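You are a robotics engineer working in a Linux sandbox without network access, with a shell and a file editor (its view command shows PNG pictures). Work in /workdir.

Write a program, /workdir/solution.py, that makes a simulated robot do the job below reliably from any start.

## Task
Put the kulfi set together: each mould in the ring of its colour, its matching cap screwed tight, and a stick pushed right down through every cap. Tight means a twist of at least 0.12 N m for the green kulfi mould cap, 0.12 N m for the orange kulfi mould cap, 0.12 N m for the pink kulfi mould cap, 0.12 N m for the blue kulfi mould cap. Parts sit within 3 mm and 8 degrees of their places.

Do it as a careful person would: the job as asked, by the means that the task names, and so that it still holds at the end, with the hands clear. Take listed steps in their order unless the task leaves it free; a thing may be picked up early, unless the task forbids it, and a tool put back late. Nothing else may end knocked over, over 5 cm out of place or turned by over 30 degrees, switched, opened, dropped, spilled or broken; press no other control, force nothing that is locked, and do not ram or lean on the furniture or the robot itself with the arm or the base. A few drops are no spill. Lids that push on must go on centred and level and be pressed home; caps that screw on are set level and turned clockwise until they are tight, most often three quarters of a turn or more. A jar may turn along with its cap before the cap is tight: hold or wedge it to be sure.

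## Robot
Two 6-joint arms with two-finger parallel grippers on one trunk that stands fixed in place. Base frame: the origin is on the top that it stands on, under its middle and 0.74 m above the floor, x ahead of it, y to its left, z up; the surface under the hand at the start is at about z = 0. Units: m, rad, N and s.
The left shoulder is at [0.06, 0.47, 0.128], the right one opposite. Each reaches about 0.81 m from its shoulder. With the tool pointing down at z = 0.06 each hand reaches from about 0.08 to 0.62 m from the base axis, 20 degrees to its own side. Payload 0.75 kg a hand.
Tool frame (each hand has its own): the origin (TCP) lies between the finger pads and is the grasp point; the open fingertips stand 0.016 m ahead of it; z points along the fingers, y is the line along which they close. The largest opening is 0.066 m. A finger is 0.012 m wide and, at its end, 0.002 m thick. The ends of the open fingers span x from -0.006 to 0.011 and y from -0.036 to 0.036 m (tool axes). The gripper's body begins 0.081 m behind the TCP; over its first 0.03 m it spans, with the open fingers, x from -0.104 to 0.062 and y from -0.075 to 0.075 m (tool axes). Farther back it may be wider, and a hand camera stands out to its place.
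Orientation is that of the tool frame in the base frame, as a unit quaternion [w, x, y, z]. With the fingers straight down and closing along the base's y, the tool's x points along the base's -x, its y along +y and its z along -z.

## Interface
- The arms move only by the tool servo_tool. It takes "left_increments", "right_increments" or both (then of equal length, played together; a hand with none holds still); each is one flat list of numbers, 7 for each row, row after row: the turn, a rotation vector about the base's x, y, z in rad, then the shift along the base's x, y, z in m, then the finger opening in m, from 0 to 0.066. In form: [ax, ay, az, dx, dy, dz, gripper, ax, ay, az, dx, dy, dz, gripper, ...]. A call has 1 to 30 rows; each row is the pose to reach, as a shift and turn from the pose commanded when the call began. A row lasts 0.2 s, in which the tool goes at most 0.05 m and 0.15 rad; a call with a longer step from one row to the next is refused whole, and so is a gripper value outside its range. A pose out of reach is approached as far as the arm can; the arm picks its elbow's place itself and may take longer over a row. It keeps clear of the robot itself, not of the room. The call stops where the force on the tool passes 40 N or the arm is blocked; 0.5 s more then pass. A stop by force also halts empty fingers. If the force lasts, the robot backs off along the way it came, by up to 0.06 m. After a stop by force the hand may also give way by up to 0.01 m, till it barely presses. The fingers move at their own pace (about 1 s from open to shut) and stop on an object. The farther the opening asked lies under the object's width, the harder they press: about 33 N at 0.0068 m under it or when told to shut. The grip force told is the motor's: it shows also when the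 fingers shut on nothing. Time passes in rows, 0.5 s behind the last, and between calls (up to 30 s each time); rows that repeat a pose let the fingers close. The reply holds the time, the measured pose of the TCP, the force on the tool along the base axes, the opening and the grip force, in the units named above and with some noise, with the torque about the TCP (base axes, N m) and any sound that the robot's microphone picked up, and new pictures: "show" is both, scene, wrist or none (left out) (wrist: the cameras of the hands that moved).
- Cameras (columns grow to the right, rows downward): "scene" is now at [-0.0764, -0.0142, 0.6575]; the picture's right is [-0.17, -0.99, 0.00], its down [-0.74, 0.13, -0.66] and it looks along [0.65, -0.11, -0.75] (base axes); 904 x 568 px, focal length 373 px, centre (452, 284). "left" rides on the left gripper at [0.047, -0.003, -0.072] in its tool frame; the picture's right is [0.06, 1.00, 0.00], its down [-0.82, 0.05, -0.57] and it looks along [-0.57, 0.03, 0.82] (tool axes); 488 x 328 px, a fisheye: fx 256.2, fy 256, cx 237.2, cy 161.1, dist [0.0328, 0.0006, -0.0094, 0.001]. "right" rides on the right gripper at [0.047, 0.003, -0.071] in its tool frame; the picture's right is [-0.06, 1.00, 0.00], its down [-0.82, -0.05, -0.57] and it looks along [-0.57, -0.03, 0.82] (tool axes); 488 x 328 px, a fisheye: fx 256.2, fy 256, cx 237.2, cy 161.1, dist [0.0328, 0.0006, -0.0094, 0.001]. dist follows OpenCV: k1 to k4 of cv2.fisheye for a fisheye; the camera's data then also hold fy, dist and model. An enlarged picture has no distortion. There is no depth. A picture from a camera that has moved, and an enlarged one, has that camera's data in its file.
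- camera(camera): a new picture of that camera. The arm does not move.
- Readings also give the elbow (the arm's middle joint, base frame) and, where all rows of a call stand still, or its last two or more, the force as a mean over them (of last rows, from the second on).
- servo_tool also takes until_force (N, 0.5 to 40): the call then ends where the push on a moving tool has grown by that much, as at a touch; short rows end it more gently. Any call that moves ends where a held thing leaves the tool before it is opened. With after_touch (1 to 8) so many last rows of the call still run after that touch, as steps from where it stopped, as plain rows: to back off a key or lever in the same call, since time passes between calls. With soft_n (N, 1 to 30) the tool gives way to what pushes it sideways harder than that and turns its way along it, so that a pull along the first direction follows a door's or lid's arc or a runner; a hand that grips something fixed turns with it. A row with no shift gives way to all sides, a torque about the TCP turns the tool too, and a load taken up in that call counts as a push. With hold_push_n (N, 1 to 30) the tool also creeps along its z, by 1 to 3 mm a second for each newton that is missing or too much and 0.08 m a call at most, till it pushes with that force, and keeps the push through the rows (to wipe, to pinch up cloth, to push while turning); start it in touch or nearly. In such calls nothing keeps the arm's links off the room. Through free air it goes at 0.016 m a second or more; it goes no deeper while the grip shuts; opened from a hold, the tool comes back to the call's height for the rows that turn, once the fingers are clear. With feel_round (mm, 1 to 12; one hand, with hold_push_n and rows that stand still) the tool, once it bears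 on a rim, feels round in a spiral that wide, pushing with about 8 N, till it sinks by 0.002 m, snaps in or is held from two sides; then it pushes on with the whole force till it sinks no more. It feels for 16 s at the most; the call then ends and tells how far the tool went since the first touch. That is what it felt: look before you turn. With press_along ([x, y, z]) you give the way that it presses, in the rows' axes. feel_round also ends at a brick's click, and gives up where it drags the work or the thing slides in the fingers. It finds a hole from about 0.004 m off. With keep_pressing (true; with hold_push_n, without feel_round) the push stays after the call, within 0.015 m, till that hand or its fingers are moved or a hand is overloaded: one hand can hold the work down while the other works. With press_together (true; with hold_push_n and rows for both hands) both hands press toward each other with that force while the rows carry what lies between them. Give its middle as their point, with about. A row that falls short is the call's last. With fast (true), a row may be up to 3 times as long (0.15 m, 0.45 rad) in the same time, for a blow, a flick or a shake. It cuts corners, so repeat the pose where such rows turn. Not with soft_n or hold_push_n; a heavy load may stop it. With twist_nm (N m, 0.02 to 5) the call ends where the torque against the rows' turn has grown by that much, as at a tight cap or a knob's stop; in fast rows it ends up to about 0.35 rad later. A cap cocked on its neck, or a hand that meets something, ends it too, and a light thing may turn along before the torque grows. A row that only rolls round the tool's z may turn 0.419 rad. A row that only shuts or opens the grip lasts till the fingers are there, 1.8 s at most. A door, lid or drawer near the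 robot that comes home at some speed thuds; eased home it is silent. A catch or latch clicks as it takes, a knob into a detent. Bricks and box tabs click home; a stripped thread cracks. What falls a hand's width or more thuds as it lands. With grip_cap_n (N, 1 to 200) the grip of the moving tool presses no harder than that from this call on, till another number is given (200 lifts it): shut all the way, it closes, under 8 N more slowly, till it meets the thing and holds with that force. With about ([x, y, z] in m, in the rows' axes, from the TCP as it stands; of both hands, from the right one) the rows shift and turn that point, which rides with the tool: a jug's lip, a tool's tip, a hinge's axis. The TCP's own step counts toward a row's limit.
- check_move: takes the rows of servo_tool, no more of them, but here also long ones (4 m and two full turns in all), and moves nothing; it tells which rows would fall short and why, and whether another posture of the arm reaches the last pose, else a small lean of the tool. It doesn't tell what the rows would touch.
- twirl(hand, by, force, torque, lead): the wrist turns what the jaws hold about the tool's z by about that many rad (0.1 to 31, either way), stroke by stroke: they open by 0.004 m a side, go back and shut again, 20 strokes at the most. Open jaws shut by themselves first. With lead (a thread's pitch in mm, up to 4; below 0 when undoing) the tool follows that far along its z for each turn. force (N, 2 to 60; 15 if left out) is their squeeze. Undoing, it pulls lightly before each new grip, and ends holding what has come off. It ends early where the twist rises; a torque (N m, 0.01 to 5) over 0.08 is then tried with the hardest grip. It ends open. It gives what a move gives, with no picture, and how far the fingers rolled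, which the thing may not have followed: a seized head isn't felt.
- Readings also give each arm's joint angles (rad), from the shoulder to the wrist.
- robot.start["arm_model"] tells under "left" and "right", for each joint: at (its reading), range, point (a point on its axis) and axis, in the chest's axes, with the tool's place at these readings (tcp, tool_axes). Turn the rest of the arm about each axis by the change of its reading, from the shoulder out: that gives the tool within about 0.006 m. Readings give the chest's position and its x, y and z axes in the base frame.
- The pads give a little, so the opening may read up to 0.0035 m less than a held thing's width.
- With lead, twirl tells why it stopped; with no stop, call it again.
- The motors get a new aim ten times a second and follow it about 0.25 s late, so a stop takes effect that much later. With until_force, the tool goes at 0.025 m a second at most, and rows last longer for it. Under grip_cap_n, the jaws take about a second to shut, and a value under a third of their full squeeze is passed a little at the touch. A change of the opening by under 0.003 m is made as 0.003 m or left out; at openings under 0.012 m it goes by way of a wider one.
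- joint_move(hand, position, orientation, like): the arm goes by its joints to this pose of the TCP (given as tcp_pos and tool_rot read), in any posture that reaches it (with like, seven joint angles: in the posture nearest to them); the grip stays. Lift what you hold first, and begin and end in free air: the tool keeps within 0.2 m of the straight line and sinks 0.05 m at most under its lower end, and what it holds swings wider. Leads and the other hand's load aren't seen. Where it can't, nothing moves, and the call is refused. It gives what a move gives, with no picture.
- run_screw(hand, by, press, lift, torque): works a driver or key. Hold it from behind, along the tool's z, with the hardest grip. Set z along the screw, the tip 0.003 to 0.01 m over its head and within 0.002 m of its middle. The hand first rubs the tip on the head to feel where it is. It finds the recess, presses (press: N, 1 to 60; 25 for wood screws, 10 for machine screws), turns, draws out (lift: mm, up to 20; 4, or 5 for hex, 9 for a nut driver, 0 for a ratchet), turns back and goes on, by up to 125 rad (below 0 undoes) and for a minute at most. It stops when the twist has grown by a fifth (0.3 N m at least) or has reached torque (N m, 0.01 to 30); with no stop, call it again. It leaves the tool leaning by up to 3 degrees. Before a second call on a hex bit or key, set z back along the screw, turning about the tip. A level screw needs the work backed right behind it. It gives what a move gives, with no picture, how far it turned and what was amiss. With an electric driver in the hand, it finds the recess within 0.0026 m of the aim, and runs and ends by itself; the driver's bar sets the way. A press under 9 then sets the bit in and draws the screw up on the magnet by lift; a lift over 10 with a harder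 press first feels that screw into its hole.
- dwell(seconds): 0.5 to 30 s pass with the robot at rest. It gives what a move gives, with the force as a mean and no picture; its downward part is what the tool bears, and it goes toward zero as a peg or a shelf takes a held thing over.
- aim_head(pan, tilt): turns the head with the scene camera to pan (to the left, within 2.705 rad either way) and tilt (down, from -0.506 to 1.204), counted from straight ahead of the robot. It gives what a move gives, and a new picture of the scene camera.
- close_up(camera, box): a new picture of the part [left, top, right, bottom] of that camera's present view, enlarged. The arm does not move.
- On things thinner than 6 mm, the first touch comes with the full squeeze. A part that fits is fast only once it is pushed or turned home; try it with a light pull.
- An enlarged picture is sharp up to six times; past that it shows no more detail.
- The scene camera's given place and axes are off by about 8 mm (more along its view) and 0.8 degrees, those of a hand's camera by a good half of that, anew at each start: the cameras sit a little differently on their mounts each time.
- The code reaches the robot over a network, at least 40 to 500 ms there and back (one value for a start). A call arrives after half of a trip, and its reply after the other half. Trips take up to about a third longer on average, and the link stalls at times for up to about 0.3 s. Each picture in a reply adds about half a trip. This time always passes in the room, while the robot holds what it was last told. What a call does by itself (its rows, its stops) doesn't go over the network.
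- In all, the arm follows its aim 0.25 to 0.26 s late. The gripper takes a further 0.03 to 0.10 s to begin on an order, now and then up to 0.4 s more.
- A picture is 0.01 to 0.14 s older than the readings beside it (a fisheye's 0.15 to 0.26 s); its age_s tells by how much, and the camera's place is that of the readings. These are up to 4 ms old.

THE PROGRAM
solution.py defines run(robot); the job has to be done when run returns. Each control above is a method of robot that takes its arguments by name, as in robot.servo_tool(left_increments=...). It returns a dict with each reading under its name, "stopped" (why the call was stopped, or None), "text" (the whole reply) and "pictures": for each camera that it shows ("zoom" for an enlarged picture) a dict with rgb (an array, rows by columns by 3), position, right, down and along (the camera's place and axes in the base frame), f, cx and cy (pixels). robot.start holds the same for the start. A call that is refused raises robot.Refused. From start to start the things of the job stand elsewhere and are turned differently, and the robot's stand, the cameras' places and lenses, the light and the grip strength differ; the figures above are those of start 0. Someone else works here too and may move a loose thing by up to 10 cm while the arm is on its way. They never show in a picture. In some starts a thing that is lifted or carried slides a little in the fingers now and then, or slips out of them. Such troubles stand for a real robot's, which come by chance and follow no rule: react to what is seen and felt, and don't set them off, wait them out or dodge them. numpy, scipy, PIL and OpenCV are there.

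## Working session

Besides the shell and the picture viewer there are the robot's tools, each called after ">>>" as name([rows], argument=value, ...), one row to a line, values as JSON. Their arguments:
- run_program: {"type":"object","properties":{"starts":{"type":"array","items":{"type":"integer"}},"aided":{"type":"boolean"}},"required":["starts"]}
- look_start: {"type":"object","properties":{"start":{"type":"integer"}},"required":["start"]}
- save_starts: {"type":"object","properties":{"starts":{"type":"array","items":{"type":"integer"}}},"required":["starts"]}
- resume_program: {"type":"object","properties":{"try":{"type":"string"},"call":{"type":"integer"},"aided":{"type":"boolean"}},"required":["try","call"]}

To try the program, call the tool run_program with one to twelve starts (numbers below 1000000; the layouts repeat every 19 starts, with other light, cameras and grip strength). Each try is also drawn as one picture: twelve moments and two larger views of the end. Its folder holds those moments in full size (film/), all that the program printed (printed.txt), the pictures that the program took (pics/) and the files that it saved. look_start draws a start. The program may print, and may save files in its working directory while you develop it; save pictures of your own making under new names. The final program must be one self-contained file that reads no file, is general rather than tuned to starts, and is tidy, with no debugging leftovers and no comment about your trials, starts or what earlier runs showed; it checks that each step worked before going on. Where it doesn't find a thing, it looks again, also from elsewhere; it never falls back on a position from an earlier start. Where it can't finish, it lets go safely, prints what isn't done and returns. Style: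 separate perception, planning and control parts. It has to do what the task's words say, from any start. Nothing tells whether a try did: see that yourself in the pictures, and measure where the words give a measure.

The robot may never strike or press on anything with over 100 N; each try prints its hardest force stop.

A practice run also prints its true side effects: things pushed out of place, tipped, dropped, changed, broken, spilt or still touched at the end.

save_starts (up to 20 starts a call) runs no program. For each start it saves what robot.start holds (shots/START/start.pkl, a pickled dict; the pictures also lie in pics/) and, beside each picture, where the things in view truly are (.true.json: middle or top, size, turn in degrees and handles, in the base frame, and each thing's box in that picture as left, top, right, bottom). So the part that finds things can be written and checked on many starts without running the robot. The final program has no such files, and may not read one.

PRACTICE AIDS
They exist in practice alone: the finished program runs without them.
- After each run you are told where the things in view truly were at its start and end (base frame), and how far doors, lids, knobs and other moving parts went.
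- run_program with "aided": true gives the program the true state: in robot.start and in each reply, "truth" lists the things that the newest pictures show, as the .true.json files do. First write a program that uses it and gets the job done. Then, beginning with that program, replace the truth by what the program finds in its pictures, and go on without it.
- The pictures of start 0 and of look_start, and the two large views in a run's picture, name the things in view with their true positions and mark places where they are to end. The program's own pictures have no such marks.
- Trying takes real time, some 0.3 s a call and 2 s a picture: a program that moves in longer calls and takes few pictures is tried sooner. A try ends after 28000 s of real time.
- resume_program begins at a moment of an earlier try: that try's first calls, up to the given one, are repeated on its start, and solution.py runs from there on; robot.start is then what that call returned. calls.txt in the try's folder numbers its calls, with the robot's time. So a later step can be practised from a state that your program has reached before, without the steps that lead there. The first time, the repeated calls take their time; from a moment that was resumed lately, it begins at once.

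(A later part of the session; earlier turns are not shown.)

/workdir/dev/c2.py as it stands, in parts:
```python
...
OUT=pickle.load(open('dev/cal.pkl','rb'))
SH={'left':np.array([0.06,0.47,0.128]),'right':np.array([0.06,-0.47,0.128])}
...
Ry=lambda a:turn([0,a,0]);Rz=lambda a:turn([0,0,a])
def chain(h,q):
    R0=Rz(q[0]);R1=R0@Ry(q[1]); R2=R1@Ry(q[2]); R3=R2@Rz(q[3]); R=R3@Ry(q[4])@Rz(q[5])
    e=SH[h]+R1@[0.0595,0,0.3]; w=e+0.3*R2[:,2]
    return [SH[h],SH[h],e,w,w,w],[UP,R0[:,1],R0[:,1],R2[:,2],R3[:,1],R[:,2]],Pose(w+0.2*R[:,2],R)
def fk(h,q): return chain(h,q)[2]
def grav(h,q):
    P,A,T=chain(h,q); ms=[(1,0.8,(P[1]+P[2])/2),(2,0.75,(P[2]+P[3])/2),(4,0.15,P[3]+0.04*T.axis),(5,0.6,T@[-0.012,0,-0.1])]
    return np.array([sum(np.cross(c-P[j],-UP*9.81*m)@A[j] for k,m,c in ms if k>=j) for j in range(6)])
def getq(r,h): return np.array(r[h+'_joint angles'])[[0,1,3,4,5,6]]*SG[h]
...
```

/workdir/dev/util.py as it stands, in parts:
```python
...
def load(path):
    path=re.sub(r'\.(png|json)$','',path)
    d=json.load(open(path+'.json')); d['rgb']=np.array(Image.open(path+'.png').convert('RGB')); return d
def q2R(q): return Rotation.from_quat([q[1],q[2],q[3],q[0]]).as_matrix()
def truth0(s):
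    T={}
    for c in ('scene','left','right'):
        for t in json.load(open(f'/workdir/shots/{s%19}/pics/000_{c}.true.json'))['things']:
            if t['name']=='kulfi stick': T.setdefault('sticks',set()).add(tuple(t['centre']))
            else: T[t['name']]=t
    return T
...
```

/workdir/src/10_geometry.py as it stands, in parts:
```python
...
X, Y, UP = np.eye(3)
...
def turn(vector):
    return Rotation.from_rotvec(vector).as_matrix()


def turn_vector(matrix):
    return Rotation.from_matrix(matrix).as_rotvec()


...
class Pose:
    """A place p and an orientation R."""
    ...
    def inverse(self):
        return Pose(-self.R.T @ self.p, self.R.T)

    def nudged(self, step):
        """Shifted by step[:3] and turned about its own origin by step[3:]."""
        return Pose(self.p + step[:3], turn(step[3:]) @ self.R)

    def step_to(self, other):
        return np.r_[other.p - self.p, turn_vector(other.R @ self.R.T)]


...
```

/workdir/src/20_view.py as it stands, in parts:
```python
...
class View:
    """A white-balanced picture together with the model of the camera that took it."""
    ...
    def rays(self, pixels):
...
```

View /workdir/v/a.png

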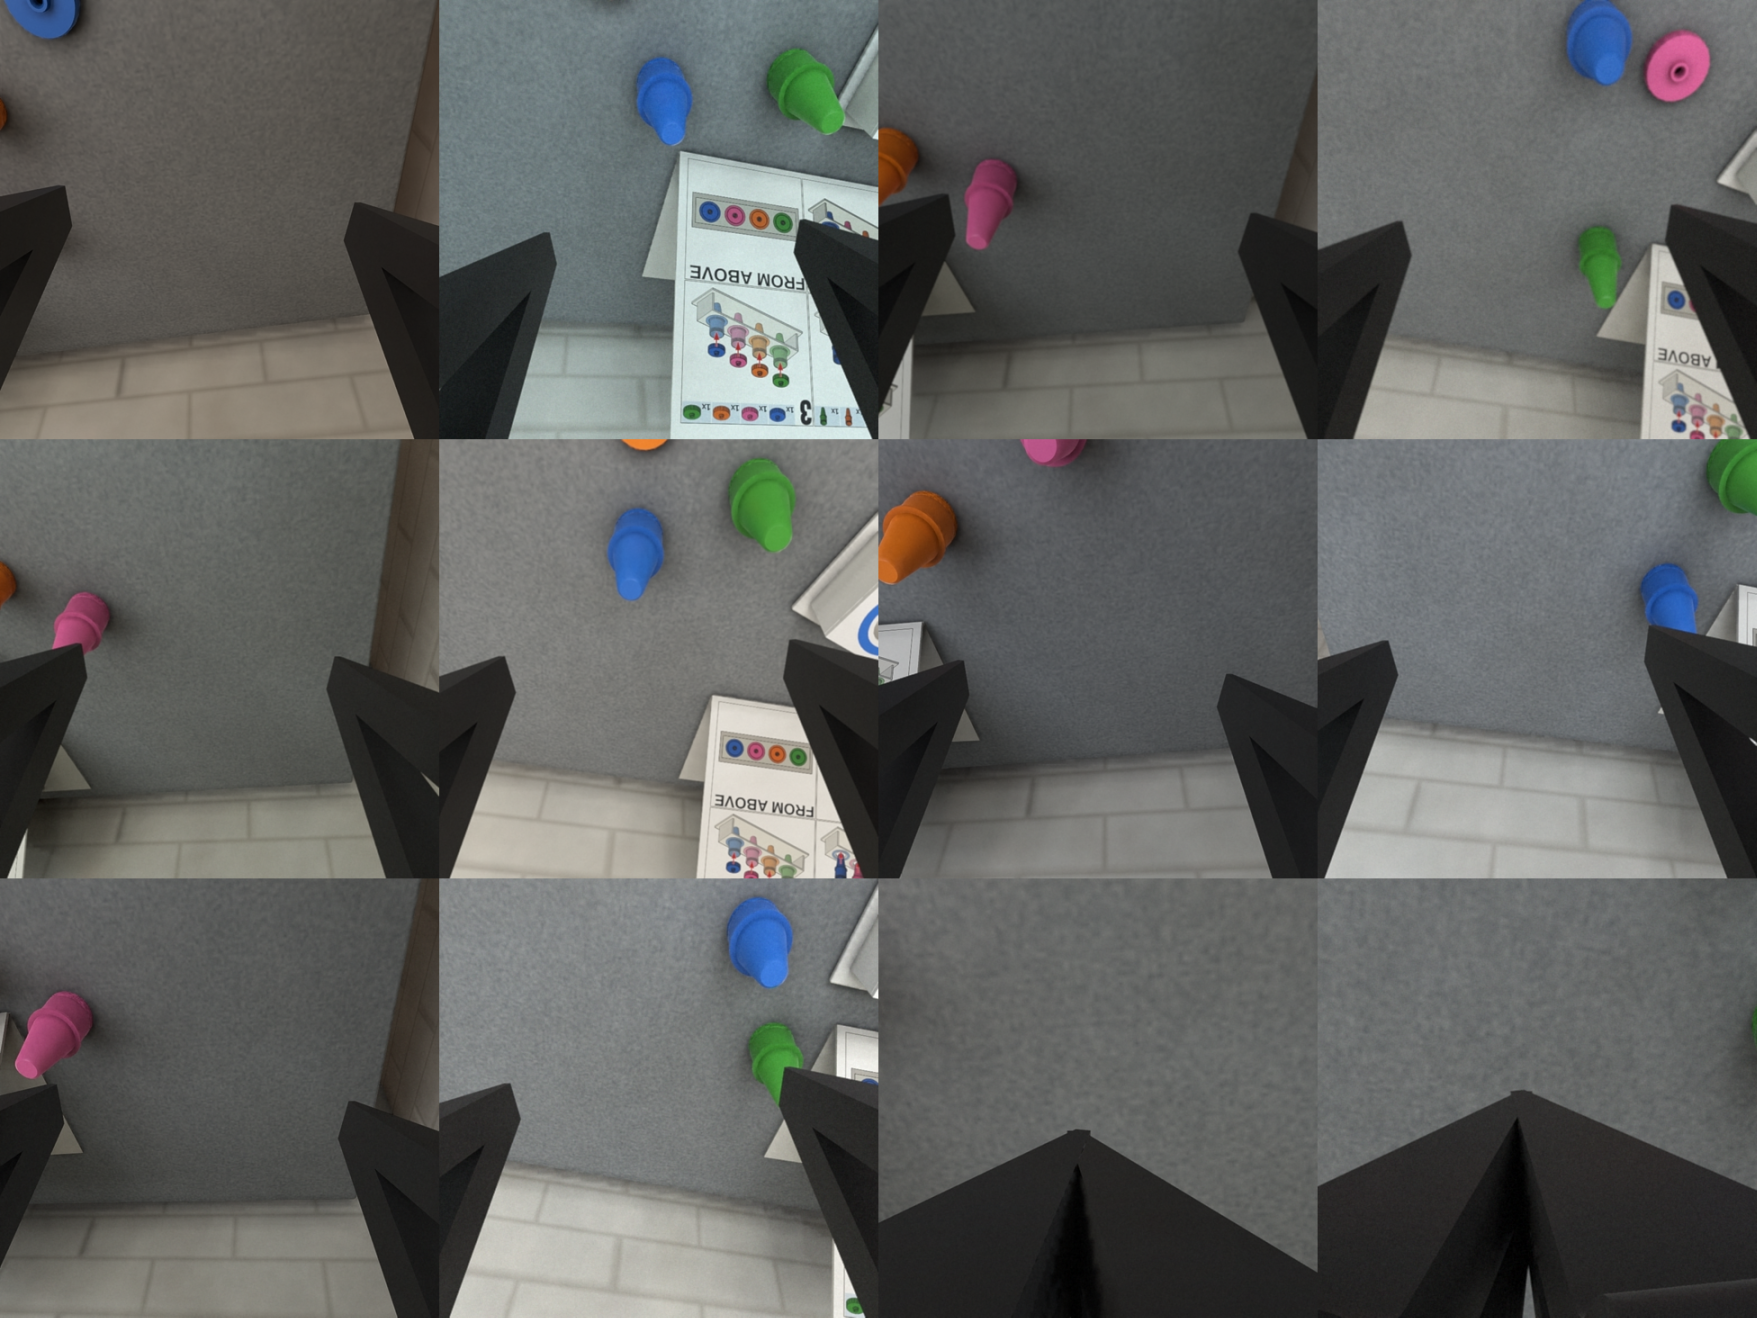

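```bash
cd /workdir; cat > dev/c4.py <<'E'
exec(open('dev/c2.py').read().split("if __name__")[0])
def corners(views):
    """Pixels of the near corners of the two open fingertips."""
    value=np.max([v.hsv[...,2] for v in views],0)
    value=cv2.resize(value,None,fx=4,fy=4,interpolation=cv2.INTER_CUBIC)
    H,W=value.shape
    found=[]
    for side in (-1,1):
        half=value[:, :W//2] if side<0 else value[:, W//2:]
        band=half[H//6:2*H//3]
        dark,light=np.percentile(band,[12,50])
        n,lab,st,_=cv2.connectedComponentsWithStats((half<dark+0.4*(light-dark)).astype(np.uint8))
        ys,xs=np.nonzero(lab==1+np.argmax(st[1:,4])); xs=xs+(0 if side<0 else W//2)
        for d in ((0.5,-0.87),(0.99,0.12)):
            sc=-side*d[0]*xs+d[1]*ys-(ys>0.62*H)*1e4; k=sc>sc.max()-2
            found.append((np.array([xs[k].mean(),ys[k].mean()])+0.5)/4-0.5)
    return np.array(found)
ALL=[];ims=[]
for s,obs in OUT.items():
  T=truth0(s)['kulfi stand']; S0=Pose([*T['centre'][:2],0.068],turn(UP*np.radians(T['yaw'])))
  for h in ('left','right'):
    D=[]
    for hh,r,cp,cR,sp,sR,I,sup in obs:
        if hh!=h: continue
        q=getq(r,h); D.append((q,fk(h,q),Pose(cp,cR),Pose(sp,sR)))
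    M=[(d[1].inverse()@d[2]) for d in D]; M0=Pose(np.mean([m.p for m in M],0),Rotation.from_matrix([m.R for m in M]).mean().as_matrix())
    def res(x):
        out=[S0.nudged(np.r_[x[12:14],0,0,0,x[14]]).step_to(fk(h,q+x[:6])@M0.nudged(x[6:12])@cam.inverse()@S)/np.r_[[0.0005]*3,[0.002]*3] for q,Tq,cam,S in D]
        return np.r_[np.ravel(out),x[:6]/0.05,x[6:9]/0.005,x[9:12]/0.005,x[12:14]/0.0005,x[14]/0.006]
    x=least_squares(res,np.zeros(15),x_scale=0.01,loss='soft_l1',f_scale=2).x; Mt=M0.nudged(x[6:12])
    fs=[f for f in sorted(glob.glob(f'runs/013_start{s}/pics/*_{h}.png')) if '/000' not in f]
    cs=[]
    for k in range(4):
        vs=[View(load(f),Mt) for f in fs[k:16:4]]; cs.append(corners(vs))
    cs=np.array(cs); c=np.median(cs,0); ALL.append((Mt.p,vs[0].rays(c)))
    print(s,h,'M0',(M0.p*1e3).round(1),'spread of stated',(np.std([m.p for m in M],0)*1e3).round(2),np.degrees(turn_vector(M0.R)).round(2),'sd',cs.std(0).max(1).round(2),vs[0].focal,vs[0].centre,vs[0].fisheye)
for k in range(4):
    A=sum(np.eye(3)-np.outer(d[k],d[k]) for o,d in ALL); b=sum((np.eye(3)-np.outer(d[k],d[k]))@o for o,d in ALL)
    print('corner',k,(np.linalg.solve(A,b)*1e3).round(2))
def res(x):
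    P=np.array([[x[0],-x[1],x[2]],[x[3],-x[4],x[5]],[x[0],x[1],x[2]],[x[3],x[4],x[5]]])
    return np.array([np.cross(P-o,d) for o,d in ALL]).ravel()*1e3
r=least_squares(res,[0.006,0.033,0.016,-0.006,0.033,0.016],x_scale=0.001); print(r.x*1e3,r.fun.std())
x=r.x;P=np.array([[x[0],-x[1],x[2]],[x[3],-x[4],x[5]],[x[0],x[1],x[2]],[x[3],x[4],x[5]]])
for o,d in ALL:
    A=sum(np.eye(3)-np.outer(e,e) for e in d); b=sum((np.eye(3)-np.outer(e,e))@p for e,p in zip(d,P)); print(((np.linalg.solve(A,b)-o)*1e3).round(2))
E
python dev/c4.py
```

```text
0 left M0 [ 47.1  -3.1 -71.5] spread of stated [0.56 0.55 0.38] [-28.13 -26.44  83.54] sd [0.32 0.3  0.13 0.28] [256.2 256. ] [236.7 160.6] [ 0.0328  0.0006 -0.0094  0.001 ]
0 right M0 [ 47.8   2.8 -71.4] spread of stated [0.75 0.59 0.34] [-26.91 -28.54  90.22] sd [0.32 1.76 0.32 0.55] [256.2 256. ] [236.7 160.6] [ 0.0328  0.0006 -0.0094  0.001 ]
3 left M0 [ 47.2  -3.  -71.4] spread of stated [0.63 0.56 0.41] [-28.12 -26.46  83.52] sd [0.34 0.64 0.14 0.37] [256.2 256. ] [236.7 160.6] [ 0.0328  0.0006 -0.0094  0.001 ]
3 right M0 [ 47.8   2.7 -71.5] spread of stated [0.67 0.57 0.33] [-26.93 -28.55  90.26] sd [0.16 0.87 0.43 0.67] [256.2 256. ] [236.7 160.6] [ 0.0328  0.0006 -0.0094  0.001 ]
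8 left M0 [ 47.9  -3.2 -72.4] spread of stated [0.64 0.65 0.25] [-28.13 -26.42  83.61] sd [0.21 0.58 0.1  0.43] [256.2 256. ] [236.7 160.6] [ 0.0328  0.0006 -0.0094  0.001 ]
8 right M0 [ 47.6   3.6 -71.3] spread of stated [1.02 0.67 0.62] [-26.87 -28.59  90.24] sd [0.26 0.28 0.31 0.34] [256.2 256. ] [236.7 160.6] [ 0.0328  0.0006 -0.0094  0.001 ]
12 left M0 [ 47.5  -3.1 -71.7] spread of stated [0.86 0.53 0.19] [-28.1  -26.46  83.59] sd [0.17 1.26 0.21 0.65] [256.2 256. ] [236.7 160.6] [ 0.0328  0.0006 -0.0094  0.001 ]
12 right M0 [ 47.8   2.8 -71.4] spread of stated [0.82 1.03 0.35] [-26.85 -28.59  90.28] sd [0.44 0.37 0.24 0.66] [256.2 256. ] [236.7 160.6] [ 0.0328  0.0006 -0.0094  0.001 ]
15 left M0 [ 47.4  -2.5 -71.4] spread of stated [0.59 0.92 0.62] [-28.13 -26.46  83.62] sd [0.32 0.34 0.25 0.34] [256.2 256. ] [236.7 160.6] [ 0.0328  0.0006 -0.0094  0.001 ]
15 right M0 [ 47.6   2.6 -70.7] spread of stated [0.79 0.77 0.34] [-26.88 -28.58  90.25] sd [0.26 0.25 0.11 0.35] [256.2 256. ] [236.7 160.6] [ 0.0328  0.0006 -0.0094  0.001 ]
corner 0 [  5.72 -35.07  19.86]
corner 1 [ -3.32 -34.23  18.06]
corner 2 [ 6.87 34.16 17.34]
corner 3 [-1.89 33.36 15.69]
[ 6.3458 34.5716 18.4874 -2.5482 33.7563 16.7784] 0.3007721167710161
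[ 0.04 -0.01  0.16]
[ 0.28 -0.41 -0.21]
[-0.45  0.13  0.56]
[ 0.05 -0.34 -0.51]
[-0.8  -0.02  2.69]
[0.   0.11 0.41]
[-0.24  0.09  0.32]
[ 0.1   0.13 -0.48]
[ 0.3   0.18 -1.52]
[ 0.58 -0.07 -1.3 ]
```

```bash
cd /workdir; cat > dev/c5.py <<'E'
exec(open('dev/c2.py').read().split("if __name__")[0])
for s,obs in OUT.items():
  T=truth0(s)['kulfi stand']; S0=Pose([*T['centre'][:2],0.068],turn(UP*np.radians(T['yaw'])))
  for h in ('left','right'):
    D=[]
    for hh,r,cp,cR,sp,sR,I,sup in obs:
        if hh!=h: continue
        q=getq(r,h); D.append((q,fk(h,q),Pose(cp,cR),Pose(sp,sR),Pose(r[h+'_tcp_pos'],q2R(r[h+'_tool_rot']))))
    e=np.array([d[1].step_to(d[4]) for d in D]); M=[(d[4].inverse()@d[2]) for d in D]
    print(s,h,'fk-tcp',(e.mean(0)*1e3).round(2),(e.std(0)*1e3).round(2),'cam in tcp',(np.mean([m.p for m in M],0)*1e3).round(2),(np.std([m.p for m in M],0)*1e3).round(2))
    if s==0 and h=='left': print((np.array([m.p for m in M])*1e3).round(1))
    M0=Pose(np.mean([m.p for m in M],0),Rotation.from_matrix([m.R for m in M]).mean().as_matrix())
    for mode in (0,1):
        def res(x):
            out=[S0.nudged(np.r_[x[12:14],0,0,0,x[14]]).step_to(fk(h,q+x[:6])@(Tq.inverse()@cam@M0.inverse() if mode else Pose())@M0.nudged(x[6:12])@cam.inverse()@S)/np.r_[[0.0005]*3,[0.002]*3] for q,Tq,cam,S,_ in D]
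            return np.r_[np.ravel(out),x[:6]/0.05,x[6:9]/0.005,x[9:12]/0.005,x[12:14]/0.0005,x[14]/0.006]
        r=least_squares(res,np.zeros(15),x_scale=0.01,loss='soft_l1',f_scale=2); print('    ',mode,(r.fun[:6*len(D)].reshape(-1,6).std(0)*np.r_[[0.5]*3,[0.115]*3]).round(2),(r.x[6:9]*1e3).round(1))
E
python dev/c5.py
```

```text
0 left fk-tcp [ 0.1   0.01  0.18 -0.22 -0.02  0.59] [0.37 0.22 0.36 1.39 1.27 1.07] cam in tcp [ 47.16  -3.08 -71.37] [0.51 0.54 0.23]
[[ 48.   -3.4 -71.7]
 [ 48.1  -3.2 -71.4]
 [ 47.9  -3.6 -70.9]
 [ 47.   -3.7 -71.5]
 [ 47.2  -3.5 -71.3]
 [ 47.2  -3.7 -71.3]
 [ 47.   -3.4 -71.7]
 [ 46.7  -3.3 -71.8]
 [ 46.1  -2.6 -71.2]
 [ 47.   -2.7 -71.3]
 [ 46.7  -2.6 -71.1]
 [ 47.1  -2.2 -71.2]
 [ 46.8  -2.2 -71.3]
 [ 47.   -2.1 -71.3]
 [ 47.   -3.2 -71.5]
 [ 46.9  -3.5 -71.5]
 [ 47.9  -3.3 -71.3]]
     0 [0.47 0.31 0.52 0.14 0.24 0.06] [-5.3  1.1  3.4]
     1 [0.25 0.14 0.31 0.11 0.22 0.06] [-5.7  0.9  4. ]
0 right fk-tcp [-0.05  0.02  0.26  0.17  0.55 -0.21] [0.25 0.24 0.36 1.16 0.96 1.21] cam in tcp [ 47.85   2.73 -71.19] [0.77 0.53 0.21]
     0 [0.3  0.4  0.34 0.09 0.2  0.08] [ 5.9 -5.1 -5. ]
     1 [0.21 0.21 0.25 0.08 0.2  0.07] [ 6.3 -5.4 -5. ]
3 left fk-tcp [-0.07 -0.01  0.11 -0.13  0.32  0.74] [0.22 0.28 0.3  1.07 1.34 0.94] cam in tcp [ 47.25  -2.94 -71.38] [0.57 0.53 0.23]
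     0 [0.41 0.39 0.68 0.12 0.18 0.08] [-4.9 -1.6  8.1]
     1 [0.25 0.25 0.48 0.11 0.15 0.05] [-5.  -1.6  8.6]
3 right fk-tcp [-0.11  0.01  0.27  0.75  0.18 -1.  ] [0.29 0.24 0.31 1.22 1.29 0.93] cam in tcp [ 47.76   2.54 -71.2 ] [0.72 0.61 0.23]
     0 [0.31 0.43 0.43 0.11 0.16 0.05] [ 0.4 -1.4 -0.6]
     1 [0.28 0.36 0.38 0.08 0.14 0.05] [ 0.6 -1.6 -0.2]
8 left fk-tcp [-0.13 -0.03  0.19 -0.5   0.16  0.14] [0.34 0.23 0.29 1.28 0.83 0.81] cam in tcp [ 47.9   -3.33 -72.2 ] [0.62 0.54 0.24]
     0 [0.54 0.34 0.58 0.09 0.11 0.07] [ 3.6  1.7 -7.6]
     1 [0.36 0.27 0.51 0.07 0.11 0.06] [ 3.8  1.1 -8. ]
8 right fk-tcp [ 0.04 -0.09  0.12 -0.21  0.54 -1.04] [0.29 0.22 0.37 1.23 1.45 1.  ] cam in tcp [ 47.62   3.48 -71.19] [1.08 0.81 0.45]
     0 [0.44 0.35 0.52 0.16 0.17 0.06] [-2.4  0.8  4. ]
     1 [0.4  0.35 0.54 0.15 0.2  0.06] [-2.3  1.3  4.3]
12 left fk-tcp [0.13 0.14 0.16 0.51 0.44 1.05] [0.28 0.2  0.24 1.15 1.06 1.14] cam in tcp [ 47.53  -3.05 -71.51] [0.87 0.76 0.13]
     0 [0.34 0.42 0.34 0.1  0.19 0.07] [ 5.1 -0.8 -0.2]
     1 [0.32 0.52 0.28 0.11 0.19 0.06] [ 5.1 -0.9  0.5]
12 right fk-tcp [ 0.03 -0.09  0.31 -0.06 -0.05 -0.64] [0.24 0.27 0.24 1.02 1.19 1.06] cam in tcp [ 47.9    2.79 -71.11] [0.79 0.99 0.31]
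     0 [0.41 0.35 0.4  0.09 0.23 0.09] [-2.7  3.6 -5.2]
     1 [0.24 0.26 0.36 0.08 0.22 0.07] [-2.2  3.5 -4.8]
15 left fk-tcp [-0.05  0.12  0.28  0.01  0.3   0.54] [0.36 0.28 0.44 1.52 0.87 1.03] cam in tcp [ 47.32  -2.43 -71.15] [0.61 0.75 0.52]
     0 [0.41 0.43 0.76 0.15 0.2  0.08] [-2.3  1.9  7.4]
     1 [0.13 0.18 0.25 0.11 0.2  0.04] [-2.6  2.5  7.9]
15 right fk-tcp [-0.14 -0.    0.24  0.18  0.02 -0.26] [0.2  0.29 0.22 1.48 1.15 1.07] cam in tcp [ 47.68   2.65 -70.46] [0.92 0.73 0.29]
     0 [0.31 0.44 0.45 0.17 0.19 0.08] [-4.3  1.9 -0.7]
     1 [0.28 0.34 0.42 0.17 0.18 0.07] [-4.   1.8  0.1]
```

```bash
cd /workdir
cat > dev/c6.py <<'E'
exec(open('dev/c2.py').read().split("if __name__")[0])
L1=math.hypot(0.0595,0.3);BETA=math.atan2(0.0595,0.3)
def ik(h,T):
    p,R=T.p,T.R
    w=np.array(p)-0.2*R[:,2]-SH[h]; r=math.hypot(w[0],w[1]); c=min(1,(w@w-L1**2-0.09)/(0.6*L1))
    g=math.acos(c); q1=math.atan2(w[1],w[0]); q2=math.atan2(r,w[2])-math.atan2(0.3*math.sin(g),L1+0.3*c)-BETA; q3=g+BETA
    M=(Rz(q1)@Ry(q2+q3)).T@R
    return np.array([q1,q2,q3,math.atan2(M[1,2],M[0,2]),math.acos(M[2,2]),math.atan2(M[2,1],-M[2,0])])
for s,h in ((12,'left'),(12,'right'),(8,'left'),(15,'left')):
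    L=pickle.load(open(f'runs/013_start{s}/log.pkl','rb')); st=pickle.load(open(f'shots/{s}/start.pkl','rb'))
    m=st['arm_model'][h]; C=Pose(np.array(m['tcp'])+st['chest position'],np.array(m['tool_axes']).T); u,_,vt=np.linalg.svd(C.R); C.R=u@vt
    qp=getq(st,h); rows=[]
    for i,(name,k,r,pics) in enumerate(L):
        if h+'_increments' in k:
            inc=np.reshape(k[h+'_increments'],(-1,7)); C=C.nudged(np.r_[inc[-1,3:6],inc[-1,:3]])
            q=getq(r,h); d=(ik(h,C)-q+np.pi)%(2*np.pi)-np.pi
            rows.append((q,q-qp,d,grav(h,q),r[h+'_force'],r[h+'_wrist_torque'])); qp=q
    print(s,h)
    if s==12 and h=='left':
        for q,dq,d,g,F,T in rows[:24]: print(np.round(dq,3),(d*1e3).round(0),g.round(1)[1:5],F,T)
    for j in range(6):
        R=[x for x in rows[4:] if abs(x[1][j])>0.05]
        A=np.array([[1,np.sign(x[1][j]),x[3][j]] for x in R]); y=np.array([x[2][j] for x in R])
        c=np.linalg.lstsq(A,y,rcond=1e-6)[0]; print('  joint',j,(c*1e3).round(1),'res',((y-A@c).std()*1e3).round(1))
E
python dev/c6.py
```

```text
12 left
[-0.178 -0.232  0.414  0.133 -0.323 -0.146] [ -7.  -4.  10.   9.  -8. -14.] [ 2.   3.3 -0.1  0.1] [2.0, -2.0, 2.6] [-0.02, 0.05, -0.09]
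[ 0.593 -0.054  0.056 -0.133 -0.081  0.757] [-4. -2.  3.  9. -6. -1.] [1.8 3.4 0.  0.2] [2.6, -1.3, 3.3] [-0.03, 0.02, 0.06]
[ 0.002 -0.002  0.003 -0.001 -0.001  0.006] [-6. -0.  0. 10. -5. -7.] [1.8 3.4 0.  0.2] [1.9, -0.9, 2.8] [-0.01, 0.07, 0.06]
[0.    0.    0.002 0.    0.    0.   ] [-6. -0. -2. 10. -5. -7.] [1.8 3.4 0.  0.2] [1.7, -0.1, 1.4] [-0.04, 0.07, 0.02]
[-1.105  0.78  -0.906  0.129  0.136 -2.573] [  2. -11.  -1. -14. -20.  -9.] [ 5.8  3.1 -0.1  0.1] [-1.1, 6.6, -4.5] [-0.02, -0.03, -0.08]
[-0.002  0.002 -0.003 -0.004 -0.032 -0.014] [  0. -32.  19. -16. -25.  -7.] [ 5.9  3.2 -0.1  0.1] [2.7, -6.5, 3.5] [0.06, -0.05, -0.04]
[ 0.063  0.138  0.092 -0.106 -0.12   0.431] [ 16.   1.  -2. -22.  -7.  17.] [ 6.7  3.3 -0.1  0. ] [0.5, -0.9, 3.5] [0.09, -0.01, 0.05]
[ 0.009  0.036 -0.008  0.007  0.009  0.014] [ 17.  -3. -16. -18.  -8.  19.] [ 6.8  3.3 -0.1  0. ] [-2.7, 8.6, -2.6] [-0.07, 0.07, 0.07]
[ 0.012 -0.108 -0.081 -0.02   0.066  0.209] [ 16. -29. -11. -20.  -7.  15.] [ 6.3  3.3 -0.1  0.1] [-0.5, 0.2, -2.7] [-0.02, -0.06, 0.1]
[ 0.011  0.089 -0.029 -0.022  0.045  0.205] [ 11.   1. -21. -12.   2.   9.] [ 6.7  3.3 -0.1  0. ] [-2.0, 6.8, -4.4] [-0.02, -0.03, 0.07]
[ 0.     0.035 -0.018  0.017  0.007  0.   ] [  4.  -0. -18. -12.   2.   3.] [ 6.9  3.3 -0.1  0. ] [-1.1, 5.3, -1.9] [0.02, 0.05, -0.05]
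[-0.128 -0.492  0.749  0.17  -0.574  0.115] [  5. -24.  11. -14. -14.  23.] [ 4.6  3.6 -0.2  0.2] [1.7, -5.0, 3.1] [-0.02, 0.06, 0.08]
[-0.003 -0.026  0.033  0.01  -0.021  0.005] [  4. -17.  -2. -18.  -2.  21.] [ 4.5  3.6 -0.2  0.2] [3.2, -6.0, 2.0] [0.07, 0.07, 0.06]
[ 0.176 -0.028 -0.049 -0.262  0.082  0.112] [ 16. -15. -19. -20.   3.  21.] [ 4.3  3.6 -0.   0.3] [-0.4, -0.2, -2.8] [-0.05, 0.0, 0.07]
[ 0.009  0.    -0.021 -0.005  0.007  0.003] [ 19. -15. -14. -22.  -2.  25.] [ 4.3  3.6 -0.   0.3] [-0.7, -0.2, -1.9] [0.05, 0.03, 0.05]
[-0.063  0.272 -0.218  0.126  0.175  1.166] [ -9.   6. -24.  13.   7.   5.] [ 5.8  3.5 -0.   0.2] [-1.9, 6.5, -2.3] [-0.05, 0.04, 0.09]
[-0.039  0.007 -0.002  0.057 -0.025 -0.021] [-6.  5. -3. 10.  2. -7.] [ 5.8  3.5 -0.1  0.2] [0.5, -0.7, 1.8] [0.08, 0.06, -0.07]
[ 0.021 -0.04  -0.103 -0.04   0.105  0.025] [  5. -16. -29.   4.  11.   5.] [ 5.6  3.5 -0.1  0.2] [-0.3, -0.3, -2.9] [-0.06, -0.03, 0.06]
[ 0.044  0.185 -0.141 -0.052  0.115  0.052] [  5.  12. -35.   4.  16.   1.] [ 6.4  3.4 -0.   0.1] [-3.2, 6.1, -2.6] [-0.02, -0.1, 0.05]
[ 0.     0.043 -0.026  0.     0.021  0.   ] [  4.   4. -27.   5.   9.  -4.] [ 6.6  3.4 -0.   0.1] [-2.6, 6.9, -3.4] [0.01, 0.0, -0.04]
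[-0.014 -0.295  0.213  0.047 -0.188  0.225] [ -7. -21.   0.   9.  -4.   5.] [ 5.3  3.5 -0.   0.3] [3.4, -6.1, 2.0] [0.01, 0.06, 0.1]
[-0.037 -0.05   0.256  0.052 -0.196  0.241] [-10. -20.   6.  16.  -8.  -0.] [ 5.   3.6 -0.   0.3] [2.6, -5.9, 1.7] [0.02, 0.07, 0.06]
[-0.008 -0.002  0.009  0.018 -0.009  0.003] [ -8. -13.  -2.  14.  -4. -12.] [ 5.   3.6 -0.1  0.3] [2.2, -2.7, 0.7] [-0.01, 0.03, -0.07]
[ 0.003 -0.042 -0.208 -0.035  0.262  0.201] [  2. -18. -13.  10.  -0.   0.] [ 4.7  3.5 -0.   0.2] [0.2, -0.4, -2.2] [-0.01, 0.0, 0.11]
  joint 0 [-1.4  6.6  0. ] res 8.2
  joint 1 [ 5.9 14.3 -3.4] res 8.5
  joint 2 [ 38.7  15.7 -11.6] res 12.2
  joint 3 [  5.2   5.7 -60.6] res 17.9
  joint 4 [-14.4   8.6  32.5] res 13.8
  joint 5 [  -3.6   11.5 -658.7] res 7.1
12 right
  joint 0 [1.1 2.5 0. ] res 8.4
  joint 1 [ 4.5 11.9 -4.3] res 9.9
  joint 2 [227.7  16.4 -62. ] res 13.9
  joint 3 [ 1.   8.4 64.8] res 16.4
  joint 4 [-32.7   9.6  54.3] res 16.9
  joint 5 [   2.     7.4 -591. ] res 7.1
8 left
  joint 0 [-9.2  2.9  0. ] res 6.4
  joint 1 [23.9  9.8 -7.7] res 12.3
  joint 2 [ 546.6    2.  -144.2] res 22.0
  joint 3 [  21.8    0.6 -142.4] res 20.5
  joint 4 [-82.9  -1.6 169.7] res 18.1
  joint 5 [ -14.7   12.4 -906.5] res 14.6
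15 left
  joint 0 [-5.6  2.6  0. ] res 6.8
  joint 1 [17.2 13.7 -5.2] res 11.6
  joint 2 [ 578.9   15.1 -161.1] res 26.8
  joint 3 [  22.2    3.4 -192.9] res 10.2
  joint 4 [-110.9    9.3  335.6] res 23.6
  joint 5 [  -9.    10.4 -812.9] res 16.7
```

```bash
cd /workdir; cat > dev/c7.py <<'E'
exec(open('dev/c6.py').read().split("for s,h in")[0])
def jac(h,q):
    P,A,T=chain(h,q); return np.array([np.r_[np.cross(a,T.p-p),a] for p,a in zip(P,A)]).T
for s,h in ((12,'left'),(12,'right'),(8,'left'),(15,'left'),(15,'right'),(0,'right')):
    L=pickle.load(open(f'runs/013_start{s}/log.pkl','rb')); st=pickle.load(open(f'shots/{s}/start.pkl','rb'))
    m=st['arm_model'][h]; C0=Pose(np.array(m['tcp'])+st['chest position'],np.array(m['tool_axes']).T); u,_,vt=np.linalg.svd(C0.R); C0.R=u@vt
    def table(x):
        C=C0.nudged(x); qp=getq(st,h); rows=[]
        for i,(name,k,r,pics) in enumerate(L):
            if h+'_increments' in k:
                inc=np.reshape(k[h+'_increments'],(-1,7)); Cp=C.nudged(np.r_[inc[-2,3:6],inc[-2,:3]]) if len(inc)>1 else C; C=C.nudged(np.r_[inc[-1,3:6],inc[-1,:3]])
                q=getq(r,h); d=(ik(h,C)-q+np.pi)%(2*np.pi)-np.pi
                rows.append((q,q-qp,d,grav(h,q),-jac(h,q).T@np.r_[r[h+'_force'],r[h+'_wrist_torque']])); qp=q
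        return rows[4:]
    def res(x,pr=False):
        rows=table(x); out=[]
        for j in range(6):
            A=np.array([[r[4][j],r[3][j]] for r in rows]); y=np.array([r[2][j] for r in rows])
            c=np.linalg.lstsq(A,y,rcond=1e-6)[0]; out.append(y-A@c)
            if pr:
                R=[r for r in rows if abs(r[1][j])>0.05]; B=np.array([[np.sign(r[1][j]),1] for r in R]); y2=np.array([r[2][j] for r in R]); c2=np.linalg.lstsq(B,y2,rcond=1e-6)[0]
                print('  joint',j,'kp',round(1/c[0],1),'sag/Nm',round(c[1]*1e3,2),'res',((y-A@c).std()*1e3).round(1),' band,mean',(c2*1e3).round(1),'res',((y2-B@c2).std()*1e3).round(1))
        return np.concatenate(out)*1e3
    r=least_squares(res,np.zeros(6),x_scale=0.01,loss='soft_l1'); print(s,h,(r.x*1e3).round(1),(C0.nudged(r.x).R).round(3)[:,2]); res(r.x,True)
    if s==15 and h=='left':
        for q,dq,d,g,t in table(r.x)[:20]: print(np.round(dq,3),(d*1e3).round(0),t.round(2))
E
python dev/c7.py
```

```text
12 left [ -0.9  -1.1   2.9 -10.9 -12.4  -1.5] [-0.003 -0.001 -1.   ]
  joint 0 kp 106.8 sag/Nm 0.0 res 5.6  band,mean [ 6.5 -2.3] res 2.1
  joint 1 kp 2324.9 sag/Nm -2.01 res 12.1  band,mean [ 11.5 -11. ] res 6.4
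  joint 2 kp 152.0 sag/Nm -3.26 res 6.3  band,mean [ 13.1 -11.8] res 5.9
  joint 3 kp -91.9 sag/Nm -13.86 res 4.3  band,mean [5.7 0.8] res 4.8
  joint 4 kp -596.6 sag/Nm -26.78 res 4.1  band,mean [ 4.5 -4.5] res 4.7
  joint 5 kp 10.5 sag/Nm -98.94 res 4.1  band,mean [ 9.6 -1.8] res 3.8
12 right [  0.4  -0.6   6.7  -0.6 -18.3   1.3] [-0.002  0.001 -1.   ]
  joint 0 kp 273.1 sag/Nm 0.0 res 3.9  band,mean [ 4.2 -1. ] res 2.2
  joint 1 kp -76.2 sag/Nm -3.63 res 9.4  band,mean [  9.6 -15.1] res 4.2
  joint 2 kp 167.1 sag/Nm -2.5 res 6.4  band,mean [ 12.9 -10.1] res 4.6
  joint 3 kp -876.4 sag/Nm -19.65 res 4.0  band,mean [ 3.7 -0.8] res 4.8
  joint 4 kp -441.5 sag/Nm -2.58 res 4.6  band,mean [ 5.  -0.7] res 4.1
  joint 5 kp 12.1 sag/Nm 12.2 res 4.5  band,mean [5.3 0.2] res 3.9
8 left [  0.9  -2.4   7.1 -16.6 -11.3   0.2] [-0.002 -0.001 -1.   ]
  joint 0 kp -2615.4 sag/Nm 0.0 res 6.2  band,mean [ 3.4 -4.1] res 3.7
  joint 1 kp -143.4 sag/Nm -1.46 res 13.8  band,mean [14. -5.] res 8.6
  joint 2 kp 142.6 sag/Nm -6.81 res 17.4  band,mean [ 17.5 -28.6] res 19.8
  joint 3 kp -211.3 sag/Nm -18.94 res 6.3  band,mean [4.9 1.6] res 6.0
  joint 4 kp -251.3 sag/Nm 11.74 res 9.4  band,mean [9.1 7.9] res 11.5
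  joint 5 kp 17.1 sag/Nm -107.23 res 6.9  band,mean [ 5.4 -3.2] res 8.0
15 left [  0.3   0.2   6.3 -16.9 -14.   -1.4] [ 0.    -0.002 -1.   ]
  joint 0 kp 399.5 sag/Nm 0.0 res 4.0  band,mean [3.4 1. ] res 1.4
  joint 1 kp -102.7 sag/Nm -3.35 res 10.3  band,mean [ 11.8 -14.6] res 4.9
  joint 2 kp 176.3 sag/Nm -2.32 res 5.6  band,mean [ 12.9 -10.4] res 3.9
  joint 3 kp -1064.7 sag/Nm -37.54 res 4.4  band,mean [ 6.8 -1.8] res 3.6
  joint 4 kp -549.8 sag/Nm -20.75 res 4.7  band,mean [ 5.1 -4.9] res 3.6
  joint 5 kp 8.7 sag/Nm -50.86 res 4.2  band,mean [ 9.2 -0.1] res 3.0
[-0.99   0.719 -0.34  -0.035 -0.709 -2.215] [ -0.  -1. -25.   2.  -7. -12.] [-0.31 -0.31 -1.86 -0.21 -1.26 -0.07]
[ 0.     0.001 -0.007 -0.028 -0.038 -0.004] [  7.  -4. -20.   1.  -7.   2.] [ 0.06 -0.54 -1.69 -0.06 -1.06 -0.02]
[ 0.028  0.084 -0.372 -0.026  0.455  0.7  ] [  5.  -2. -28.   1.   7.  10.] [ 0.58 -1.15 -2.75  0.09 -1.91  0.03]
[-0.001  0.    -0.001  0.026  0.007  0.002] [ -4. -11. -14.   2.  -1.   3.] [-0.08  0.02 -0.59  0.06 -0.52  0.08]
[ 0.097 -0.064  0.263 -0.202 -0.213  0.667] [  5. -32.   3. -10. -11.  15.] [-0.4   0.09  1.92  0.09  1.43  0.06]
[ 0.004 -0.021  0.019 -0.002 -0.019  0.012] [  4. -28.  -5.  -1.  -4.   6.] [-0.48 -0.36  1.66  0.03  1.38  0.05]
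[-0.082  0.064 -0.368  0.169  0.276  0.253] [ -3.  -3. -24.   4.  -2.  13.] [-0.19 -1.05 -2.35 -0.14 -1.67  0.05]
[-0.107  0.388 -0.373  0.196  0.267  0.26 ] [ -3.  -4. -24.   6.   0.   5.] [ 0.14 -1.57 -2.72  0.21 -2.35  0.11]
[-0.001  0.008 -0.014  0.017  0.009 -0.005] [ -4. -12.  -7.  -0. -13.  -5.] [-0.29 -0.96 -1.81 -0.09 -1.66 -0.04]
[ 0.129 -0.385  0.371 -0.192 -0.154  0.45 ] [  3. -34.   8.  -7. -11.  10.] [-0.03  1.09  2.47  0.06  1.76  0.03]
[ 0.001 -0.03   0.027  0.    -0.007  0.019] [  4. -35.   8.  -2. -12.   6.] [-0.03  0.38  2.05  0.08  1.72  0.06]
[-0.279 -0.307  0.872  0.67  -0.813  0.11 ] [ -2. -26.   6.  12. -17.   6.] [ 0.13  0.11  1.63 -0.12  0.84  0.09]
[-0.014 -0.004  0.005  0.065 -0.013 -0.047] [-1. -3. -4. -3. -4.  4.] [-0.34  0.82  0.88 -0.19  0.11  0.02]
[ 0.166  0.482 -1.143 -0.544  0.997  0.206] [  7.  -4. -23. -10.   1.   6.] [-0.04 -1.28 -2.45  0.07 -1.97  0.1 ]
[ 0.009  0.004 -0.017 -0.018  0.007  0.009] [  7. -15. -14.  -4.  -4.   6.] [ 0.02 -1.11 -2.06  0.02 -1.64  0.03]
[-0.241 -0.625  1.258  0.63  -0.963  0.511] [ -3. -19.  -1.   6.  -9.   7.] [ 0.33 -0.3   1.14 -0.03  0.72  0.1 ]
[-0.028  0.     0.012  0.073  0.003 -0.061] [ -3. -13.   1.  12.  -6. -11.] [ 0.33  0.51  1.67 -0.3   0.8  -0.03]
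[ 0.29   0.63  -0.937 -0.68   0.6    0.058] [  5.  -5. -21.  -8.  -3.   4.] [-0.53 -1.23 -2.72 -0.1  -1.89  0.04]
[ 0.01   0.012 -0.029 -0.025  0.004  0.01 ] [  6.  -8. -19.  -5.  -1.   9.] [ 0.43 -0.87 -1.75  0.23 -1.22  0.07]
[ 0.     0.065 -0.231  0.     0.209  0.121] [ -2.  -0. -31.   4.   7.  11.] [ 0.15 -1.29 -2.62  0.22 -2.08  0.06]
15 right [  1.4   1.9   7.7  15.5 -14.6   1.2] [-0.001 -0.    -1.   ]
  joint 0 kp 158.9 sag/Nm 0.0 res 4.3  band,mean [ 3.3 -0.8] res 2.7
  joint 1 kp -67.5 sag/Nm -2.17 res 6.8  band,mean [ 8.8 -5.1] res 5.2
  joint 2 kp 158.2 sag/Nm -4.19 res 4.8  band,mean [ 12.3 -15.3] res 4.2
  joint 3 kp 1017.7 sag/Nm -23.65 res 3.2  band,mean [3.3 0.9] res 2.3
  joint 4 kp -392.1 sag/Nm -22.69 res 3.4  band,mean [ 4.6 -3.8] res 4.1
  joint 5 kp 11.8 sag/Nm 15.51 res 4.7  band,mean [ 5.7 -0.7] res 4.5
0 right [ 11.3  -3.2 -21.3  21.5  73.1  -1.7] [-0.085  0.003 -0.996]
  joint 0 kp 143.3 sag/Nm 0.0 res 6.3  band,mean [6.7 1.1] res 2.7
  joint 1 kp -83.3 sag/Nm -3.53 res 8.9  band,mean [  8.8 -13.6] res 6.8
  joint 2 kp 162.0 sag/Nm -2.73 res 6.7  band,mean [12.2 -9.9] res 7.6
  joint 3 kp 1966.0 sag/Nm -32.39 res 5.5  band,mean [ 6.6 -0.8] res 5.6
  joint 4 kp -402.4 sag/Nm -10.42 res 4.8  band,mean [ 5.1 -2.9] res 5.3
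  joint 5 kp 10.1 sag/Nm -5.98 res 6.4  band,mean [ 7.1 -0.5] res 4.8
```

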